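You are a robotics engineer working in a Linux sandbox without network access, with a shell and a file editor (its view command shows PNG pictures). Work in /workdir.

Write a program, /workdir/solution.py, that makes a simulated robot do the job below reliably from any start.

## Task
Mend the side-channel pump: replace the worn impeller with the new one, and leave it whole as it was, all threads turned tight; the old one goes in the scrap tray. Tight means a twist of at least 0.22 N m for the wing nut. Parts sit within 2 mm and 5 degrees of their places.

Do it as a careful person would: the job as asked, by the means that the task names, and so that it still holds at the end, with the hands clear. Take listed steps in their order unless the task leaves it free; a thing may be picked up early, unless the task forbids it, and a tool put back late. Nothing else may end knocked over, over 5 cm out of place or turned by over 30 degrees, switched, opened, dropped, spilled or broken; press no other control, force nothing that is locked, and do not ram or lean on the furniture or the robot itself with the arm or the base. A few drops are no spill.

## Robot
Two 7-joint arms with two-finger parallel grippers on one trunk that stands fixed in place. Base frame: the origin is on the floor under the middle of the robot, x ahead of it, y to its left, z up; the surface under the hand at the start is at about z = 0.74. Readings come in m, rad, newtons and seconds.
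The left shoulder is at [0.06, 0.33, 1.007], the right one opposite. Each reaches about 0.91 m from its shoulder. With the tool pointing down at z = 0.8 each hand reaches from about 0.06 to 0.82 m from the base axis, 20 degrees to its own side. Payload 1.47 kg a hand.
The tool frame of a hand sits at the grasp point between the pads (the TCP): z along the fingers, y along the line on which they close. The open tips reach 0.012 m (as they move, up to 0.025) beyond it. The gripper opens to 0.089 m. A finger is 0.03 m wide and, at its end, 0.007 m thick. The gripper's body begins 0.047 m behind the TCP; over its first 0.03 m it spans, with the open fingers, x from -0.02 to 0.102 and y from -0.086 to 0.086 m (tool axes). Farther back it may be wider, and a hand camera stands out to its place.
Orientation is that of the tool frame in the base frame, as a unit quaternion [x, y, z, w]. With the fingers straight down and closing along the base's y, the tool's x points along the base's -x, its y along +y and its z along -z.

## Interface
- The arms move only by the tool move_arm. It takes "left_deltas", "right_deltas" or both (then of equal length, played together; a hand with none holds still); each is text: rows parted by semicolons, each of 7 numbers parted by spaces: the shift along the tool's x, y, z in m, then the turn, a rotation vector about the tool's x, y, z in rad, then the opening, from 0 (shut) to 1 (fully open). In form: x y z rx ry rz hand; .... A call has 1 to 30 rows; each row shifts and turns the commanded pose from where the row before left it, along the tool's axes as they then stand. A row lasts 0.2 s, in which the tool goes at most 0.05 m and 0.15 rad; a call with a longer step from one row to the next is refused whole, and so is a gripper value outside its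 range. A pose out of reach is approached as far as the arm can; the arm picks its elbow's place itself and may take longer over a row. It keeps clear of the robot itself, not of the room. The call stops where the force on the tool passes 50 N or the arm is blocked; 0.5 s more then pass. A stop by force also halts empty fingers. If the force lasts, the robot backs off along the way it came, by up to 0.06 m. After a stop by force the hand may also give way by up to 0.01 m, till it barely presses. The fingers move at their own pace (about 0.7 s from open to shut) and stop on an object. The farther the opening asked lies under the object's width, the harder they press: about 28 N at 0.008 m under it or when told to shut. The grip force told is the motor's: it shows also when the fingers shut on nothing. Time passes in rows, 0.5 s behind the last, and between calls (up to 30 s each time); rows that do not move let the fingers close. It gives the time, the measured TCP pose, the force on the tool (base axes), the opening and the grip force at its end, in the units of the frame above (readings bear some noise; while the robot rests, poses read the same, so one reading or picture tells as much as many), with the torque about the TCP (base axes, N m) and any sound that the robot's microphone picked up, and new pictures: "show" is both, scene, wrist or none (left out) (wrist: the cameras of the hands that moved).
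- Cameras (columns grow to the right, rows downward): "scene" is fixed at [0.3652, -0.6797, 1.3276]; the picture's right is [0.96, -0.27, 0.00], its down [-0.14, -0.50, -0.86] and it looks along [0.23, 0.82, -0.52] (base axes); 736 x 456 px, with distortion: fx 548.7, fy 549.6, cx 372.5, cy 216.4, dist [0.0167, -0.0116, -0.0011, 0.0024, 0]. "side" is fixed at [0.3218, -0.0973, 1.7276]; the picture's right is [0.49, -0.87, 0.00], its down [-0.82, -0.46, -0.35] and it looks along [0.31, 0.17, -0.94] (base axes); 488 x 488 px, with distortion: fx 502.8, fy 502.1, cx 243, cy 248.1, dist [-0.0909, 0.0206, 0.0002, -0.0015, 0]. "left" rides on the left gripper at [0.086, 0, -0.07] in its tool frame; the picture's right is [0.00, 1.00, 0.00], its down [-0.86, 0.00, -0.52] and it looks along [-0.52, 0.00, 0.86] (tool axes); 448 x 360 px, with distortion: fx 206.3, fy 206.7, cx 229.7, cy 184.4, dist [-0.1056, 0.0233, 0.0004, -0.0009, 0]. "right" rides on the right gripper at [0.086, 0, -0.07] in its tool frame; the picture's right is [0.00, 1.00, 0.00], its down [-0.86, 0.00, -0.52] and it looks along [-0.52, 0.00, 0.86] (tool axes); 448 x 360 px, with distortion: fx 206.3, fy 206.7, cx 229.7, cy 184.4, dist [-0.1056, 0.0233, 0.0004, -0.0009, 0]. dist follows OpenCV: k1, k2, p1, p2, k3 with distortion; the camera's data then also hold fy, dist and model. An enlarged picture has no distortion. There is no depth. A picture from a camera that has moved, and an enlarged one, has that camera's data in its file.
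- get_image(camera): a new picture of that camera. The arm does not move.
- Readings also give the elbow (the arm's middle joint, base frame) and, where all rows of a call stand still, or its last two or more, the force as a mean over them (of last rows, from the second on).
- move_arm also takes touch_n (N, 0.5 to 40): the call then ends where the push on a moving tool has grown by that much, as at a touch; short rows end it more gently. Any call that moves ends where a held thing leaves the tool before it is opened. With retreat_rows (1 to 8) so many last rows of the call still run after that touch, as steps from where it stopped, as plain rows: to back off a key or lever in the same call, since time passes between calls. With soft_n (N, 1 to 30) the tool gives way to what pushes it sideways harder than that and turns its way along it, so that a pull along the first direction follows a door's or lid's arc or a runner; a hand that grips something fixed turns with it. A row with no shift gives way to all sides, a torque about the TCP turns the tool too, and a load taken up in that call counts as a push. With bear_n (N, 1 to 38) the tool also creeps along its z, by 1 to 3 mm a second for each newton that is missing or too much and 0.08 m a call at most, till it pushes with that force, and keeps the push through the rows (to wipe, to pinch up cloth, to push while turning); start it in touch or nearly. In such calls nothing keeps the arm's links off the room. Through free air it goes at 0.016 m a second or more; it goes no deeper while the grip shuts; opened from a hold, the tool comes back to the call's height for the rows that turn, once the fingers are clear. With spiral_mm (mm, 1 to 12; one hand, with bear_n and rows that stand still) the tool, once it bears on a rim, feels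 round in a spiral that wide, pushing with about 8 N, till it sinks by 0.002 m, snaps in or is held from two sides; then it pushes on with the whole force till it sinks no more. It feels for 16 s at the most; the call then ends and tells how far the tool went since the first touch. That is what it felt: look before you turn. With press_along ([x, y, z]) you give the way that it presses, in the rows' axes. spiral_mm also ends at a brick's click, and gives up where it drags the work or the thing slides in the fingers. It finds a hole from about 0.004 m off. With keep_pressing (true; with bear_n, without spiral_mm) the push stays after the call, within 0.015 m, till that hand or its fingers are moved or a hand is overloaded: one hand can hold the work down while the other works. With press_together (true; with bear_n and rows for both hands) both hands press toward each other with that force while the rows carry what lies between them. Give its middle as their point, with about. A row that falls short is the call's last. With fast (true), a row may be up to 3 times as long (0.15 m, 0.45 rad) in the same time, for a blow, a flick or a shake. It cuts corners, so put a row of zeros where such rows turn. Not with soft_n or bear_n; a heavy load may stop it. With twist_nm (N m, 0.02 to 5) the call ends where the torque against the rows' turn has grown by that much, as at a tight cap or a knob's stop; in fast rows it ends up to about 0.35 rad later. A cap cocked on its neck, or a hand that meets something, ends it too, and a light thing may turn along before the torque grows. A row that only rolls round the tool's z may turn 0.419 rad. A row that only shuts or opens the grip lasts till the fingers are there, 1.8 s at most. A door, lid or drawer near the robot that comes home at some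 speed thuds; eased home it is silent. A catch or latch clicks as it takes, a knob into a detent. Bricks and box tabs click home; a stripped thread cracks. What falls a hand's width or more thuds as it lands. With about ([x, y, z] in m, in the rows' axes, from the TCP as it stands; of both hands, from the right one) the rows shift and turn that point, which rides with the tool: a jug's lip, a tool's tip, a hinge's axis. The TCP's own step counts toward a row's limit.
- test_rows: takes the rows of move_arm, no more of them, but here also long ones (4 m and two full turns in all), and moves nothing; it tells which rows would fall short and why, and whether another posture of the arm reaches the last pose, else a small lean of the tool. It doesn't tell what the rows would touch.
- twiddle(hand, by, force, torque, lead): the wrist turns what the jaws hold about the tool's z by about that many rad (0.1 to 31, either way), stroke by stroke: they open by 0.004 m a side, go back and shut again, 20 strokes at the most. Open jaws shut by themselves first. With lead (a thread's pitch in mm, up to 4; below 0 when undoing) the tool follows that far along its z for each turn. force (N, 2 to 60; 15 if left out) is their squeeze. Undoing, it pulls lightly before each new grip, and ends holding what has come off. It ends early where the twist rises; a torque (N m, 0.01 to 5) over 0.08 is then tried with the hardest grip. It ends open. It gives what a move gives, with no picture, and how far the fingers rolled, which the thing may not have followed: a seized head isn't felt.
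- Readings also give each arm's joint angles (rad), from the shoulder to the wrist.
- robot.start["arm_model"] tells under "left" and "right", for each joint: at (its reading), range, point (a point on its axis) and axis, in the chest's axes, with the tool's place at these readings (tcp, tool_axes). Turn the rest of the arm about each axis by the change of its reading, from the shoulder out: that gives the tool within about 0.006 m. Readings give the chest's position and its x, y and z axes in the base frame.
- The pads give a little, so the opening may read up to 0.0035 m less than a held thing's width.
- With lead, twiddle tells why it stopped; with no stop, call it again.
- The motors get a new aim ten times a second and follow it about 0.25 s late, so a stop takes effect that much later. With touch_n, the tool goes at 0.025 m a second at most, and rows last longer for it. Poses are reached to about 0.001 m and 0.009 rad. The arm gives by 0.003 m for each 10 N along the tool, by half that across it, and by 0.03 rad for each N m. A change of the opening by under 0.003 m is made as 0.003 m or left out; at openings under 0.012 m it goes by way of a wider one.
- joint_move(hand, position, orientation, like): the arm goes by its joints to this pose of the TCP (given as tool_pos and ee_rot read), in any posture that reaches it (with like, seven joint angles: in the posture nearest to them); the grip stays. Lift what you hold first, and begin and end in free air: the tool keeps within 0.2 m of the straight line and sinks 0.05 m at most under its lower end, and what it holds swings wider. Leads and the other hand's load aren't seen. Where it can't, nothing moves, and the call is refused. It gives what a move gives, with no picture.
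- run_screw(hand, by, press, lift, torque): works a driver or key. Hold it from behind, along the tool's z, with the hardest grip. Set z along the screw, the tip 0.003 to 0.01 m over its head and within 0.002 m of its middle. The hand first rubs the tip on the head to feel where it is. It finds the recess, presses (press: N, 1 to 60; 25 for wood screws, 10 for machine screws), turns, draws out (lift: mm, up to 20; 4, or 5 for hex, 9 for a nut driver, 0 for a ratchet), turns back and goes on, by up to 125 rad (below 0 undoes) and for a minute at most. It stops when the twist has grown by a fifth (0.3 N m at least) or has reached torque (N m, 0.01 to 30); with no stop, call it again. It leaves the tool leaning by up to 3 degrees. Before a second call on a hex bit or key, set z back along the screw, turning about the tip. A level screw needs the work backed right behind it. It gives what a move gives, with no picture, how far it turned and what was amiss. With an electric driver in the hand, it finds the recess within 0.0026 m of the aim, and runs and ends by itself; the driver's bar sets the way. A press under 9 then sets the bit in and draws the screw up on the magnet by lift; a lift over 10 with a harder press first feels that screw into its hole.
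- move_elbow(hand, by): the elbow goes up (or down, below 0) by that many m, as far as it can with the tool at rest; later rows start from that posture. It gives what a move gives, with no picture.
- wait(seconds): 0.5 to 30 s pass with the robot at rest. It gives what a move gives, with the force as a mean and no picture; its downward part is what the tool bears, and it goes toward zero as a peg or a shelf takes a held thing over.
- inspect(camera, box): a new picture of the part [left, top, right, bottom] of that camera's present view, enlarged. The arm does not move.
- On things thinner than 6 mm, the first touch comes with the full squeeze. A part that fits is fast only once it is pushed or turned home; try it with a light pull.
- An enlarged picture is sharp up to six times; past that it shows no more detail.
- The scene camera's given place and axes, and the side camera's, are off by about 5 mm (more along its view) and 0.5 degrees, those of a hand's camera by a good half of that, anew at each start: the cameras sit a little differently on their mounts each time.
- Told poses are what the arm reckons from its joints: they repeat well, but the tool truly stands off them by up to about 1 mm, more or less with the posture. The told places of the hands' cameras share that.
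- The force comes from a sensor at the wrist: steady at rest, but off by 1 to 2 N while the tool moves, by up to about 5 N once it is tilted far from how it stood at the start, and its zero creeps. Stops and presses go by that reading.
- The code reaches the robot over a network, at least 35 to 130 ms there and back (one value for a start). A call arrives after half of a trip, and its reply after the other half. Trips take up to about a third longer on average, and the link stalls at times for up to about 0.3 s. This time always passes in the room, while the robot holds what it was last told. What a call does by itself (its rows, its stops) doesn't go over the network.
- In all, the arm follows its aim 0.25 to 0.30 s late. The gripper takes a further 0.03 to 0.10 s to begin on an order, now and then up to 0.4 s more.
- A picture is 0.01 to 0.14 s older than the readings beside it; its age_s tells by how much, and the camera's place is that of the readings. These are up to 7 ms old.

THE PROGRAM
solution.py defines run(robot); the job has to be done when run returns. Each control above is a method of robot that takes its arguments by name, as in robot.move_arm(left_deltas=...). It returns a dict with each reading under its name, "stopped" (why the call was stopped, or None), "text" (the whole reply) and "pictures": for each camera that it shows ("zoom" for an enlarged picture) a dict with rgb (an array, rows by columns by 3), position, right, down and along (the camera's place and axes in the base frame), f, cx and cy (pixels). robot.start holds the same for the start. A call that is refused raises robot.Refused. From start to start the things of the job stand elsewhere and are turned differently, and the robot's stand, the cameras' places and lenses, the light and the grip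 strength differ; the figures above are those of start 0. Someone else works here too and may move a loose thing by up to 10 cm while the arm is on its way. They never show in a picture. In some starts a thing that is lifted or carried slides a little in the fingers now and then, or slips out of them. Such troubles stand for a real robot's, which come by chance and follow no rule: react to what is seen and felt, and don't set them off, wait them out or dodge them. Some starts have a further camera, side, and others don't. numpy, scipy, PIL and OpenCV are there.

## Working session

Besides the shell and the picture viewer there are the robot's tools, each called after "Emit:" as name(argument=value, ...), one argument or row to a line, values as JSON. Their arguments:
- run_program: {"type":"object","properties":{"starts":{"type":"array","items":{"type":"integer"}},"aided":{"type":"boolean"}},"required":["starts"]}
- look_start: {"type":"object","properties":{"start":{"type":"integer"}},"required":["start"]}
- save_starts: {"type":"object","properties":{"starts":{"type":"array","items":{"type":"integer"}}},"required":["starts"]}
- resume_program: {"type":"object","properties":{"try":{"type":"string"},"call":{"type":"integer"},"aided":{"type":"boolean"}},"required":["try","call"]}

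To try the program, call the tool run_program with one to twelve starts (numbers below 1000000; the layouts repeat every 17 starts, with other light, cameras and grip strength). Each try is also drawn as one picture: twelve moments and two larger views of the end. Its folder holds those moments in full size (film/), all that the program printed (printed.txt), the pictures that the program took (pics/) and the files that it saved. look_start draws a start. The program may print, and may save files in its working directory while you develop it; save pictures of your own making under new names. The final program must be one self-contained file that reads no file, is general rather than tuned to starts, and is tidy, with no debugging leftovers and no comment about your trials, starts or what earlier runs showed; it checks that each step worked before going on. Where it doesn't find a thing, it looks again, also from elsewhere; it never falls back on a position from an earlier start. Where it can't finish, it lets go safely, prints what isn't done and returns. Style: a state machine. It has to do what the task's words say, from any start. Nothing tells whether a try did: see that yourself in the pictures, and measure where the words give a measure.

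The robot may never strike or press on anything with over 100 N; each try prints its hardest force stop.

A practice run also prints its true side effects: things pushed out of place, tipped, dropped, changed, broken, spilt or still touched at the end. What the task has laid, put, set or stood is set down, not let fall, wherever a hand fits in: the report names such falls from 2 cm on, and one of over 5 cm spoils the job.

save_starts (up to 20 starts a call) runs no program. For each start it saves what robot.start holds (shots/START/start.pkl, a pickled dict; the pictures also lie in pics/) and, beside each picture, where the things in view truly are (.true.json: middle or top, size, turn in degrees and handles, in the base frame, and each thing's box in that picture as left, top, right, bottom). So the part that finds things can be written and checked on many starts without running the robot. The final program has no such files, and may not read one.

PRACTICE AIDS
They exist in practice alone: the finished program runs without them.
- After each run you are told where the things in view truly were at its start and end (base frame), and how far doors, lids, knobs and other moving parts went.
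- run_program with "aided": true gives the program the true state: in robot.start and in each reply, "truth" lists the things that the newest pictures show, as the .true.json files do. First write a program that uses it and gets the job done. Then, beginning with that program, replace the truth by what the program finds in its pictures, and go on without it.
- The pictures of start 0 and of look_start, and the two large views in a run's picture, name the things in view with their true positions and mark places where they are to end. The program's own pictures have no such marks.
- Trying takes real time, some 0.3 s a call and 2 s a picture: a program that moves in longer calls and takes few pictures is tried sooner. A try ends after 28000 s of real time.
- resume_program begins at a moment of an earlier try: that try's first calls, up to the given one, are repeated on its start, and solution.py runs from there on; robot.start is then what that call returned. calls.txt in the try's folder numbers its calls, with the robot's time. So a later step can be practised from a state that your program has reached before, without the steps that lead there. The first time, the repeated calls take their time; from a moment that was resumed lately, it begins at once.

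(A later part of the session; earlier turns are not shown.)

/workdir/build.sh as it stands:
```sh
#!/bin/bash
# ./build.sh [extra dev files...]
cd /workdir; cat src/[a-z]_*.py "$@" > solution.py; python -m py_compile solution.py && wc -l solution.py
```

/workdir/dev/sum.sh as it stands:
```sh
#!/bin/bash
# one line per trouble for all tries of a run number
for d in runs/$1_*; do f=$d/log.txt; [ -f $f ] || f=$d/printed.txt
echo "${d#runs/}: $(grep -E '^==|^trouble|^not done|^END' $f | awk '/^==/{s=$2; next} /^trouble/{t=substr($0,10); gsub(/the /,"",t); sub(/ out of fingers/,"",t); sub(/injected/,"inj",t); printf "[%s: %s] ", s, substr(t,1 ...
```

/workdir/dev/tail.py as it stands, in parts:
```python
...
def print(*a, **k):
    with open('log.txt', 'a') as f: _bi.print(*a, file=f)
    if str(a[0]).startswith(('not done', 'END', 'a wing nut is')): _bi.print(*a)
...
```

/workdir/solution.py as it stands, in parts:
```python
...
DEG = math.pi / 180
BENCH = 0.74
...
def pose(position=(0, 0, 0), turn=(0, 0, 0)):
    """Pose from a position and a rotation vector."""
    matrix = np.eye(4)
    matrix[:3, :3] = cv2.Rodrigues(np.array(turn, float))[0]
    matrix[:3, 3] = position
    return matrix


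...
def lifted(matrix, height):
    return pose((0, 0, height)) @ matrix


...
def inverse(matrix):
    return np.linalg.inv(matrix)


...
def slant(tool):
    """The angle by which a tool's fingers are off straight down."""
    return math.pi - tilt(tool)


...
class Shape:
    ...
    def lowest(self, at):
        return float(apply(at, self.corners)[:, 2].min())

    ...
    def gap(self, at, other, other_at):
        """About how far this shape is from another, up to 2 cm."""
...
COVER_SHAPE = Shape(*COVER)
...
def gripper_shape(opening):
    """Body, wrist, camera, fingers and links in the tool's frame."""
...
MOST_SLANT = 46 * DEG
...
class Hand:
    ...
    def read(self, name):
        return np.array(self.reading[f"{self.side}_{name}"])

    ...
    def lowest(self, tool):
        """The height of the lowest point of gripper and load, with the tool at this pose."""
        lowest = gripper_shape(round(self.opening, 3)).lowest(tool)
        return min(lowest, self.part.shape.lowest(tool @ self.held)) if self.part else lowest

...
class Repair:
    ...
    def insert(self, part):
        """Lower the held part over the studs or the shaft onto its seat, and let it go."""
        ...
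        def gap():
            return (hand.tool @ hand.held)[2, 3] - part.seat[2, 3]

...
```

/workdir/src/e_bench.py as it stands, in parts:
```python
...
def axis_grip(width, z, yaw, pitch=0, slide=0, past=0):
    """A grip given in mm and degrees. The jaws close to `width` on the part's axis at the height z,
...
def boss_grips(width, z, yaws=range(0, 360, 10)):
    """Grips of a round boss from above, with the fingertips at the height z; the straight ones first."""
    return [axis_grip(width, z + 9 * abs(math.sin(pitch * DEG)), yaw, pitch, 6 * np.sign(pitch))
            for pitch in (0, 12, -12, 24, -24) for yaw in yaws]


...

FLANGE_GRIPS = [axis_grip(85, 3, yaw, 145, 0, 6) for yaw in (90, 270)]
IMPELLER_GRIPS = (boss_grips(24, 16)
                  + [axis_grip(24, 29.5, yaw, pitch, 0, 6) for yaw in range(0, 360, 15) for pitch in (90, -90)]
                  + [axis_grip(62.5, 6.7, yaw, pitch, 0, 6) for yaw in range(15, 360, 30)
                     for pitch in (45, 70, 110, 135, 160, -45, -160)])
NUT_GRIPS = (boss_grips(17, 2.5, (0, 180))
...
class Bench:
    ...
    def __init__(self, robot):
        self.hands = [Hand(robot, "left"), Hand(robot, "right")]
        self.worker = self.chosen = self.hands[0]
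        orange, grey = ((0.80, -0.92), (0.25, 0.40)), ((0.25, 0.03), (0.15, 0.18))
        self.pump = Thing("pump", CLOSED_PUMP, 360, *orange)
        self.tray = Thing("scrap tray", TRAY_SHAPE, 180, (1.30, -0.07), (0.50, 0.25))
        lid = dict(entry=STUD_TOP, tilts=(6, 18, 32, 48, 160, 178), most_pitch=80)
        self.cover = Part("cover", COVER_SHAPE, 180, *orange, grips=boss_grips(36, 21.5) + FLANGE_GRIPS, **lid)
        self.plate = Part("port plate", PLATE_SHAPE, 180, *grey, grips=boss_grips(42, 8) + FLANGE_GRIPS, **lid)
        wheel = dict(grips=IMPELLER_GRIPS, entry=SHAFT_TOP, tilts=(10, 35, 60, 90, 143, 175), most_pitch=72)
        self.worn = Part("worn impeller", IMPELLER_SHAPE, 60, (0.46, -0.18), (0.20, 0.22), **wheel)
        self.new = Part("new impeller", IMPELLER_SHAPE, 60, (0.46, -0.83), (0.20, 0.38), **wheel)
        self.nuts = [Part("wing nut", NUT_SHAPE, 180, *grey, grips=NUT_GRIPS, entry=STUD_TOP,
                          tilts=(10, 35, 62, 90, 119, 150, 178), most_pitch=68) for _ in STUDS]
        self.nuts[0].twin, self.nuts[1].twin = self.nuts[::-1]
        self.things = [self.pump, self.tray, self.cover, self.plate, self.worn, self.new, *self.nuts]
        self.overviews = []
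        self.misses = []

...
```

```bash
cd /workdir; dev/sum.sh 031 | sed -E 's/\[[a-z_]+: [a-z ]+ slipped( \(inj\))?\] //g' | grep -E "\[" | grep -v 518 | sed -E 's/(\[[^]]*\] )\1+/\1xN /g' | cut -c1-520; f=runs/031_start514/log.txt; n=$(grep -n "INJECT cover" $f | head -1 | cut -d: -f1); sed -n "$n,\$p" $f | grep -E "SIGHT|GRIP|trouble|set_jaws<take|take<|INJECT" | cut -c1-175 | head -24
```

```text
031_start513: [run_nuts_on: fingers didn't close on wing nut] END 524 992.3 real 1769 
031_start514: [lift_cover: fingers didn't close on cover] xN [lift_cover: fingers met something on their way to cover] [lift_cover: cover can't be gripped as it lies] [lift_cover: fingers didn't close on cover] [lift_cover: cover can't be gripped as it lies] xN [lift_cover: fingers didn't close on cover] xN not done: take the cover off; take the p END 302 612.7 real 1124 
031_start515: [fit_new: new impeller wasn't found] xN 
031_start516: [undo_nuts: fingers met something on their way to wing nut] END 563 1189.9 real 2200 
031_start523: [run_nuts_on: fingers met something on their way to wing nut] END 620 1125.4 real 2037 
031_start524: [fit_cover: cover wasn't found] [fit_cover: fingers didn't close on cover] xN END 593 1271.3 real 2351 
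   INJECT cover row 3 travel<set_down
trouble: the cover slipped out of the fingers (injected)
   SIGHT cover False [([0.549, 0.246, 0.765], -102.0, 129)]
   SIGHT cover False [([0.549, 0.246, 0.765], -102.0, 129)]
   SIGHT cover False [([0.549, 0.246, 0.765], -102.0, 129)]
   SIGHT cover True [533.9 245.6 777.7] y-12.4 t130.3 mid [548.4 246.1 765.4] low 740.0 [([0.549, 0.246, 0.765], -102.0, 129)]
   GRIP cover left w19 pitch -165 det 19.8 play 20 slant 30 wind 332 lean 0 gap 20.0
    #187 463.4 l take<put_aside n15 p[540.7 313.4 814.3] u332.0 l30.1 F[-0.3 -0.1  0.7] Tz0.03 w39.0 e27 j[ 0.5  0.2 -0.4] 
    #188 464.6 l set_jaws<take n1 p[540.5 313.3 814.4] u332.0 l30.1 F[-0.49  0.1   0.87] Tz0.04 w0.0 e27 j[ 0.5  0.2 -0.4] 
    #189 465.8 l set_jaws<take n1 p[540.5 313.2 814.4] u332.0 l30.1 F[-0.42 -0.19  0.85] Tz0.05 w38.7 e26 j[ 0.5  0.2 -0.4] 
    #190 466.8 l take<put_aside n2 p[508.5 331.8 877.2] u329.8 l30.1 F[-0.3 -0.1  1. ] Tz0.02 w38.7 e19 j[ 0.5 -0.1 -0.5] 
trouble: the fingers didn't close on the cover
   SIGHT cover True [541.2 239.1 777.7] y3.4 t130.3 mid [555.4 236.4 765.4] low 740.0 [([0.556, 0.237, 0.765], -87.0, 130)]
   GRIP cover left w8 pitch 167 det 17.6 play 20 slant 0 wind 99 lean 0 gap 20.0
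    #200 479.7 l take<put_aside n12 p[572.1 246.9 821.8] u99.1 l0.1 F[-0.6  0.2  0.9] Tz0.0 w28.2 e6 j[0.1 0.4 0.1] 
    #201 480.7 l set_jaws<take n1 p[573.1 246.9 824.7] u99.0 l0.4 F[-0.81  0.28  3.34] Tz0.01 w13.1 e7 j[0.1 0.4 0.1] 
    #202 481.7 l set_jaws<take n1 p[572.6 246.6 822.4] u99.1 l0.1 F[-0.28  0.23  1.45] Tz-0.01 w27.5 e6 j[0.1 0.4 0.1] 
    #203 482.8 l take<put_aside n2 p[570.5 248.1 876.2] u99.0 l0.1 F[-0.3  0.3  0.5] Tz0.0 w27.5 e5 j[0.1 0.3 0.1] 
trouble: the fingers didn't close on the cover
   SIGHT cover True [546.6 236.  777.8] y3.0 t130.1 mid [561.1 235.4 765.5] low 740.0 [([0.561, 0.236, 0.765], -87.0, 130)]
   GRIP cover left w19 pitch 161 det 18.9 play 20 slant 30 wind 214 lean 0 gap 20.0
    #214 497.5 l take<put_aside n18 p[543.3 168.5 804. ] u213.3 l29.9 F[-0.6 -0.1  0.9] Tz0.02 w38.7 e11 j[ 0.5  0.3 -0.2] 
    #215 498.7 l set_jaws<take n1 p[543.3 168.  803.3] u213.4 l30.1 F[-0.38 -0.03  0.76] Tz0.0 w0.0 e12 j[ 0.5  0.3 -0.2] 
    #216 499.7 l set_jaws<take n1 p[543.3 168.  803.3] u213.4 l30.1 F[-0.46 -0.08  0.74] Tz0.01 w38.7 e12 j[ 0.5  0.3 -0.2] 
```

```bash
cd /workdir; f=runs/031_start524/log.txt; n=$(grep -n "INJECT cover" $f | tail -1 | cut -d: -f1); sed -n "$n,\$p" $f | grep -E "SIGHT cover|GRIP cover|trouble" | uniq -c | cut -c1-170 | head -16; echo; f=runs/031_start515/log.txt; n=$(grep -n "INJECT new" $f | tail -1 | cut -d: -f1); sed -n "$((n-2)),$((n+9))p" $f | cut -c1-150; echo; for s in 516 520; do echo $s; grep -E "SIGHT|INJECT" runs/031_start$s/log.txt | grep -B1 -A1 False | uniq -c | awk '$1>1 || /t1[0-9][0-9]|t[1-9][0-9]\./' | cut -c1-170 | head -8; done
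```

```text
      1 trouble: the cover slipped out of the fingers (injected)
      3    SIGHT cover False [([0.534, 0.235, 0.765], -102.0, 130)]
      1 trouble: the cover wasn't found
      1    SIGHT cover False [([0.534, 0.235, 0.765], -102.0, 130)]
      1    SIGHT cover True [521.4 243.7 777.7] y-14.0 t130.3 mid [534.2 236.8 765.4] low 740.0 [([0.534, 0.235, 0.765], -102.0, 130)]
      1    GRIP cover left w7 pitch 178 det 18.4 play 20 slant 0 wind 253 lean 0 gap 20.0
      1 trouble: the fingers didn't close on the cover
      1    SIGHT cover True [525.8 242.8 777.7] y-18.7 t130.3 mid [537.9 234.9 765.4] low 740.0 [([0.539, 0.236, 0.765], -108.0, 129)]
      1    GRIP cover left w19 pitch 165 det 18.3 play 20 slant 30 wind 199 lean 0 gap 20.0
      1 trouble: the fingers didn't close on the cover
      1    SIGHT cover True [562.6 229.4 778. ] y-38.7 t180.0 mid [562.6 229.4 759. ] low 740.0 [([0.564, 0.23, 0.759], -128.0, 180)]
      1    GRIP cover left w85 pitch 145 det 11.4 play 20 slant 35 wind 63 lean 0 gap 10.5
      1    SIGHT cover True [513.2 321.8 740. ] y174.2 t0.1 mid [513.2 321.8 759. ] low 740.0 [([0.514, 0.322, 0.759], 85.0, 0)]
      1    GRIP cover left w36 pitch -0 det 0.0 play 20 slant 0 wind 35 lean 0 gap 20.0
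      1    SIGHT cover True [718.1 199.9 788.8] y-0.7 t0.2 mid [718.1 199.9 807.8] low 788.6 [([0.719, 0.201, 0.808], -90.0, 0)]
      1 trouble: the wing nut slipped out of the fingers (injected)

    #228 402.9 l set_jaws<take n1 p[648.  -31.9 781. ] u327.0 l0.3 F[-0.61 -0.18  0.53] Tz0.0 w23.6 e47 j[ 0.8  1.1 -0.5] 
    #229 404.3 l travel<insert n4 p[647.4 -30.6 875.5] u327.0 l0.4 F[-0.2  0.1 -2.9] Tz-0.02 w23.6 e40 j[ 0.8  1.  -0.5] 
   INJECT new impeller row 3 travel<insert
    #230 406.7 l travel<insert n5 p[628.5  97.  877.1] u327.9 l0.4 F[-0.3 -0.1  0.2] Tz0.0 w35.2 e71 j[ 0.9  0.7 -0.6] 
trouble: the new impeller slipped out of the fingers (injected)
    #231 408.4 l set_jaws<empty_hands n1 p[628.4  98.5 878.4] u327.7 l0.4 F[-0.25 -0.18  0.17] Tz-0.01 w50.4 e71 j[ 0.9  0.7 -0.6] 
== fit_new call 231 t=408.4 real 707
      ! 232 move_arm ['heard: thud']
    #232 409.8 l travel<hover n1 p[628.3  96.4 876. ] u325.1 l0.3 F[-0.2  0.   0.2] Tz-0.01 w88.8 e70 j[ 0.9  0.7 -0.6] 
   view 35 #234 left close_views<sight j[ 0.86  0.67 -0.64  1.49  0.42  1.12  2.29]
     recog v35 new impeller [608.5 104.1 742.4] y151.5 t2.0 = 0.00 (m 0.13)
   SIGHT new impeller False [([1.045, 0.736, 0.032], -150.0, 90)]

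516
      1    SIGHT wing nut True [584.9 224.  751.9] y17.8 t119.3 mid [582.1 232.7 746.8] low 740.0 [([0.581, 0.234, 0.747], -164.0, 119), ([0.578, 0.097, 0.75], -104.0, 0)
      7    SIGHT wing nut False [([0.515, 0.168, 0.747], 9.0, 119), ([0.67, 0.088, 0.819], -3.0, 0)]
      1    SIGHT wing nut True [514.2 176.5 751.9] y8.7 t119.3 mid [515.6 167.5 746.8] low 740.0 [([0.515, 0.168, 0.747], 9.0, 119), ([0.67, 0.088, 0.819], -3.0, 0)]
520
      7    SIGHT wing nut False [([0.582, 0.328, 0.748], -150.0, 90), ([0.48, 0.151, 0.75], -102.0, 0)]
      1    SIGHT wing nut True [588.2 318.3 748.4] y119.4 t90.0 mid [583.  327.3 748.4] low 740.0 [([0.582, 0.328, 0.748], -150.0, 90), ([0.48, 0.151, 0.75], -102.0, 0)]
      3    SIGHT wing nut False [([0.538, 0.12, 0.75], -63.0, 0), ([0.62, 0.088, 0.819], 176.0, 0)]
```

```bash
cd /workdir; python - <<'E'
def sub(p, old, new):
    s=open(p).read(); assert s.count(old)==1, (p, old, s.count(old)); open(p,'w').write(s.replace(old,new))
sub('src/e_bench.py', '''FLANGE_GRIPS = [axis_grip(85, 3, yaw, 145, 0, 6) for yaw in (90, 270)]
''', '''FLANGE_GRIPS = [axis_grip(85, 3, yaw, 145, 0, 6) for yaw in (90, 270)]
PLATE_GRIPS = boss_grips(42, 8) + FLANGE_GRIPS
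COVER_GRIPS = (boss_grips(36, 21.5) + FLANGE_GRIPS
               + [axis_grip(36, 34.5, yaw, pitch, 0, 4) for yaw in range(0, 360, 15) for pitch in (90, -90)])
''')
sub('src/e_bench.py', "tilts=(6, 18, 32, 48, 160, 178)", "tilts=(6, 18, 32, 48, 130, 160, 178)")
sub('src/e_bench.py', "grips=boss_grips(36, 21.5) + FLANGE_GRIPS, **lid", "grips=COVER_GRIPS, **lid")
sub('src/e_bench.py', "grips=boss_grips(42, 8) + FLANGE_GRIPS, **lid", "grips=PLATE_GRIPS, **lid")
E
./build.sh; cat dev/res.py; ls runs/031_start514 | grep state | sed -n 5,9p; ls runs/031_start524 | grep fit_cover; python - <<'E'
import sys; sys.path.insert(0,'/workdir')
from solution import *
lying=pose(turn=(0,130.3*DEG,0)); lying=lifted(lying,BENCH-COVER_SHAPE.lowest(lying))
for g in COVER_GRIPS:
    t=lying@g.tool
    if slant(t)<MOST_SLANT:
        h=inverse(g.tool); gs=gripper_shape(0.056)
        print(round(math.atan2(h[0,2],-h[2,2])/DEG), round(slant(t)/DEG), 'det %.1f'%g.detour, 'low %.1f'%((gripper_shape(0.036).lowest(t)-BENCH)*1e3), 'self gap %.1f'%(gs.gap(t,COVER_SHAPE,lying)*1e3))
E
```

```text
1687 solution.py
# python dev/res.py runs/NNN_startS CALL [stop_state] -> builds solution.py resuming from that snapshot
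import sys,glob,pickle,os,subprocess
d,n=sys.argv[1],int(sys.argv[2])
f=sorted(glob.glob(f'{d}/state_{n:04d}_*.pkl'),key=os.path.getmtime)[-1]; st=pickle.load(open(f,'rb'))
ids=st['overviews'] if st['overviews'] and isinstance(st['overviews'][0],int) else [1]
views={i:pickle.load(open(f'{d}/v{i:03d}.pkl','rb')) for i in ids}
open('tmp/resume.py','w').write(f'\nRESUME = {pickle.dumps((st,views))!r}\n'+(f'STOP_AT = {sys.argv[3]!r}\n' if len(sys.argv)>3 else ''))
print(f); subprocess.run(['./build.sh','tmp/resume.py','dev/tail.py']+os.environ.get('EXTRA','').split())
state_0113_undo_nuts.pkl
state_0117_lift_cover.pkl
state_0127_lift_cover.pkl
state_0190_lift_cover.pkl
state_0203_lift_cover.pkl
state_0254_fit_cover.pkl
state_0263_fit_cover.pkl
state_0320_fit_cover.pkl
state_0372_fit_cover.pkl
state_0385_fit_cover.pkl
-90 40 det 12.2 low 2.7 self gap 2.0
-90 43 det 12.2 low -2.3 self gap 2.0
90 43 det 7.1 low -2.3 self gap 2.0
90 40 det 7.1 low 2.7 self gap 2.0
90 43 det 7.1 low -2.3 self gap 2.0
-90 43 det 12.2 low -2.3 self gap 2.0
```

```bash
cd /workdir; python dev/res.py runs/031_start514 127 scrap_worn
```

```text
1811 solution.py
runs/031_start514/state_0127_lift_cover.pkl
```

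Emit:
resume_program(
  try="runs/031_start514",
  call=127,
  aided=true,
)

```text
start 514: the program ran to its end; ended at 481 s after 148 calls; force stops 0; side effects: none; picture: runs/032_start514/film.png
truly, at the start (base frame, m): new impeller middle [0.639, 0.12, 0.754], turned -59.0 degrees; port plate middle [0.72, 0.25, 0.793], turned -90.0 degrees; pump cover middle [0.72, 0.25, 0.808], turned -90.0 degrees; wing nut middle [0.72, 0.312, 0.818], turned -90.0 degrees; wing nut middle [0.72, 0.188, 0.818], turned -90.0 degrees; worn impeller middle [0.72, 0.25, 0.784], turned -90.0 degrees; scrap tray top [0.74, -0.1, 0.744], turned 90.0 degrees; scrap tray middle [0.74, -0.1, 0.757], turned -90.0 degrees
truly, at the end (base frame, m): new impeller middle [0.639, 0.12, 0.754], turned -59.0 degrees; port plate middle [0.676, 0.451, 0.749], turned -72.0 degrees; pump cover middle [0.502, 0.234, 0.759], turned -43.0 degrees; wing nut middle [0.6, 0.329, 0.75], turned -116.0 degrees; wing nut middle [0.491, 0.29, 0.75], turned -80.0 degrees; worn impeller middle [0.72, 0.25, 0.784], turned -90.0 degrees; scrap tray top [0.74, -0.1, 0.744], turned 90.0 degrees
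END 275 480.6 real 669
```

```bash
cd /workdir; grep -E "SIGHT|GRIP|trouble|set_jaws<take|set_down<park|release" runs/032_start514/log.txt | cut -c1-165 | head -40
```

```text
   SIGHT cover False [([0.549, 0.246, 0.765], -102.0, 129)]
   SIGHT cover True [534.  245.5 777.7] y-12.3 t130.3 mid [548.5 246.1 765.4] low 740.0 [([0.549, 0.246, 0.765], -102.0, 129)]
   GRIP cover left w19 pitch -165 det 19.8 play 20 slant 30 wind 332 lean 0 gap 20.0
    #148 272.6 l set_jaws<take n1 p[541.2 313.6 813.2] u332.2 l30.0 F[-0.38 -0.05  0.44] Tz0.03 w0.0 e50 j[ 0.8  0.2 -0.8] 
    #149 273.8 l set_jaws<take n1 p[541.2 313.6 813.1] u332.2 l30.0 F[-0.36 -0.11  0.38] Tz0.03 w38.7 e50 j[ 0.8  0.2 -0.8] 
trouble: the fingers didn't close on the cover
   SIGHT cover True [539.4 232.9 777.7] y-2.9 t130.3 mid [553.6 235.8 765.4] low 740.0 [([0.554, 0.236, 0.765], -93.0, 130)]
   GRIP cover left w8 pitch 167 det 17.5 play 20 slant 0 wind 282 lean 0 gap 20.0
    #160 287.9 l set_jaws<take n1 p[570.  224.7 823.7] u281.8 l0.4 F[-0.75  0.02  3.64] Tz-0.01 w14.4 e38 j[ 0.6  0.4 -0.4] 
    #161 289.9 l set_jaws<take n1 p[569.8 224.7 824.5] u281.7 l1.0 F[-0.51  0.05  1.26] Tz0.0 w28.2 e38 j[ 0.6  0.4 -0.4] 
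trouble: the fingers didn't close on the cover
   SIGHT cover True [543.7 233.2 777.7] y-3.1 t130.3 mid [557.9 236.  765.4] low 740.0 [([0.558, 0.236, 0.765], -93.0, 130)]
   GRIP cover left w8 pitch -167 det 19.7 play 20 slant 0 wind 102 lean 0 gap 20.0
    #173 308.4 l set_jaws<take n1 p[573.9 224.9 823.9] u101.7 l0.4 F[-0.96  0.11  3.03] Tz-0.02 w14.1 e9 j[ 0.3  0.4 -0.1] 
    #174 309.5 l set_jaws<take n1 p[573.7 225.2 821.7] u101.7 l0.1 F[-0.37  0.05  1.37] Tz-0.01 w28.5 e9 j[ 0.3  0.4 -0.1] 
trouble: the fingers didn't close on the cover
   SIGHT cover True [548.  235.  777.7] y-3.2 t130.2 mid [562.5 235.4 765.5] low 740.0 [([0.563, 0.236, 0.765], -94.0, 130)]
   GRIP cover left w19 pitch 161 det 18.9 play 20 slant 30 wind 168 lean 0 gap 20.0
    #186 325.8 l set_jaws<take n1 p[545.9 303.1 801.8] u168.2 l30.0 F[-0.04 -0.05  0.61] Tz0.02 w0.0 e42 j[ 0.5  0.3 -0.4] 
    #187 327.0 l set_jaws<take n1 p[545.9 303.  801.8] u168.2 l30.0 F[0.   0.02 0.7 ] Tz0.01 w38.7 e41 j[ 0.5  0.3 -0.4] 
trouble: the fingers didn't close on the cover
   SIGHT cover True [549.3 242.5 777.7] y-7.7 t130.4 mid [563.4 239.3 765.4] low 740.0 [([0.563, 0.24, 0.765], -98.0, 130)]
   GRIP cover left w7 pitch 166 det 19.7 play 20 slant 0 wind 99 lean 0 gap 20.0
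    #201 347.8 l set_jaws<take n1 p[581.4 251.2 827.7] u98.4 l0.3 F[-1.24  0.41  3.4 ] Tz-0.02 w9.9 e27 j[ 0.4  0.4 -0.3] 
trouble: the cover slipped out of the fingers
   SIGHT cover True [553.  238.8 777.8] y1.1 t130.5 mid [567.4 238.  765.4] low 740.0 [([0.567, 0.239, 0.765], -89.0, 130)]
   GRIP cover left w36 pitch 90 det 7.1 play 20 slant 46 wind 179 lean 2 gap -8.7
trouble: the fingers met something on their way to the cover
   SIGHT cover True [553.  239.3 777.7] y1.2 t130.3 mid [567.5 238.3 765.4] low 740.0 [([0.567, 0.239, 0.765], -89.0, 130)]
   GRIP cover left w18 pitch 160 det 17.6 play 20 slant 30 wind 198 lean 0 gap 20.0
    #226 393.5 l set_jaws<take n1 p[536.3 173.9 795.7] u198.3 l29.9 F[-0.18 -0.27  0.49] Tz0.02 w0.0 e44 j[ 0.9  0.3 -0.7] 
    #227 394.7 l set_jaws<take n1 p[536.3 173.8 796. ] u198.3 l29.9 F[-0.07 -0.13  0.35] Tz0.0 w38.1 e44 j[ 0.9  0.3 -0.7] 
trouble: the fingers didn't close on the cover
   SIGHT cover True [553.6 231.9 777.7] y3.2 t130.3 mid [568.  233.8 765.4] low 740.0 [([0.568, 0.234, 0.765], -87.0, 130)]
   GRIP cover left w36 pitch -90 det 12.2 play 20 slant 46 wind 25 lean 0 gap 3.6
    #241 419.7 l set_jaws<take n1 p[592.2 245.7 773.4] u25.2 l45.7 F[0.95 2.45 9.11] Tz-0.07 w34.9 e114 j[-0.4  1.1  0.5] 
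trouble: the cover slipped out of the fingers
   SIGHT cover True [539.6 214.3 777.7] y17.6 t130.3 mid [551.9 222.  765.4] low 740.0 [([0.552, 0.223, 0.765], -72.0, 129)]
   GRIP cover left w36 pitch -90 det 12.2 play 20 slant 41 wind 40 lean 0 gap 8.1
    #255 445.7 l set_jaws<take n1 p[573.6 233.4 770.2] u40.2 l41.0 F[-0.28  0.06  0.67] Tz0.0 w35.8 e86 j[-0.2  1.   0.4] 
```

```bash
cd /workdir; ./build.sh; rm -rf tmp/src_ctx8b; cp -r src tmp/src_ctx8b; df -h /workdir | tail -1; du -sh runs shots
```

```text
1687 solution.py
/dev/vda        252G  6.1G   76G   8% /
4.7G	runs
111M	shots
```

Emit:
save_starts(
  starts=[600,601,602,603,604,605,606,607,608,609,610,611,612,613,614,615,616,617,618,619],
)

```text
shots/600: start.pkl, pics/000_scene.true.json, pics/000_right.true.json, pics/000_left.true.json, pics/000_side.true.json
shots/601: start.pkl, pics/000_scene.true.json, pics/000_right.true.json, pics/000_left.true.json, pics/000_side.true.json
shots/602: start.pkl, pics/000_scene.true.json, pics/000_right.true.json, pics/000_left.true.json, pics/000_side.true.json
shots/603: start.pkl, pics/000_scene.true.json, pics/000_right.true.json, pics/000_left.true.json, pics/000_side.true.json
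shots/604: start.pkl, pics/000_scene.true.json, pics/000_right.true.json, pics/000_left.true.json, pics/000_side.true.json
shots/605: start.pkl, pics/000_scene.true.json, pics/000_right.true.json, pics/000_left.true.json, pics/000_side.true.json
shots/606: start.pkl, pics/000_scene.true.json, pics/000_right.true.json, pics/000_left.true.json, pics/000_side.true.json
shots/607: start.pkl, pics/000_scene.true.json, pics/000_right.true.json, pics/000_left.true.json, pics/000_side.true.json
shots/608: start.pkl, pics/000_scene.true.json, pics/000_right.true.json, pics/000_left.true.json, pics/000_side.true.json
shots/609: start.pkl, pics/000_scene.true.json, pics/000_right.true.json, pics/000_left.true.json, pics/000_side.true.json
shots/610: start.pkl, pics/000_scene.true.json, pics/000_right.true.json, pics/000_left.true.json, pics/000_side.true.json
shots/611: start.pkl, pics/000_scene.true.json, pics/000_right.true.json, pics/000_left.true.json, pics/000_side.true.json
shots/612: start.pkl, pics/000_scene.true.json, pics/000_right.true.json, pics/000_left.true.json, pics/000_side.true.json
shots/613: start.pkl, pics/000_scene.true.json, pics/000_right.true.json, pics/000_left.true.json, pics/000_side.true.json
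shots/614: start.pkl, pics/000_scene.true.json, pics/000_right.true.json, pics/000_left.true.json, pics/000_side.true.json
shots/615: start.pkl, pics/000_scene.true.json, pics/000_right.true.json, pics/000_left.true.json, pics/000_side.true.json
shots/616: start.pkl, pics/000_scene.true.json, pics/000_right.true.json, pics/000_left.true.json, pics/000_side.true.json
shots/617: start.pkl, pics/000_scene.true.json, pics/000_right.true.json, pics/000_left.true.json, pics/000_side.true.json
shots/618: start.pkl, pics/000_scene.true.json, pics/000_right.true.json, pics/000_left.true.json, pics/000_side.true.json
shots/619: start.pkl, pics/000_scene.true.json, pics/000_right.true.json, pics/000_left.true.json, pics/000_side.true.json
```

```bash
cd /workdir && ./build.sh && wc -l solution.py && awk 'length>120' solution.py | wc -l && ls src dev && cat dev/sum.sh
```

```text
1687 solution.py
1687 solution.py
0
dev:
b2.py
base.py
base2.py
bundle.py
bundle2.py
col.py
dig.sh
fake.py
kin.py
last.py
lay.py
meas.py
mont.py
off.py
res.py
sum.sh
t1.py
tail.py

src:
a_head.py
b_shapes.py
c_view.py
d_hand.py
e_bench.py
f_job.py
#!/bin/bash
# one line per trouble for all tries of a run number
for d in runs/$1_*; do f=$d/log.txt; [ -f $f ] || f=$d/printed.txt
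echo "${d#runs/}: $(grep -E '^==|^trouble|^not done|^END' $f | awk '/^==/{s=$2; next} /^trouble/{t=substr($0,10); gsub(/the /,"",t); sub(/ out of fingers/,"",t); sub(/injected/,"inj",t); printf "[%s: %s] ", s, substr(t,1,60); next} {printf "%s ", substr($0,1,40)}')"; done
```

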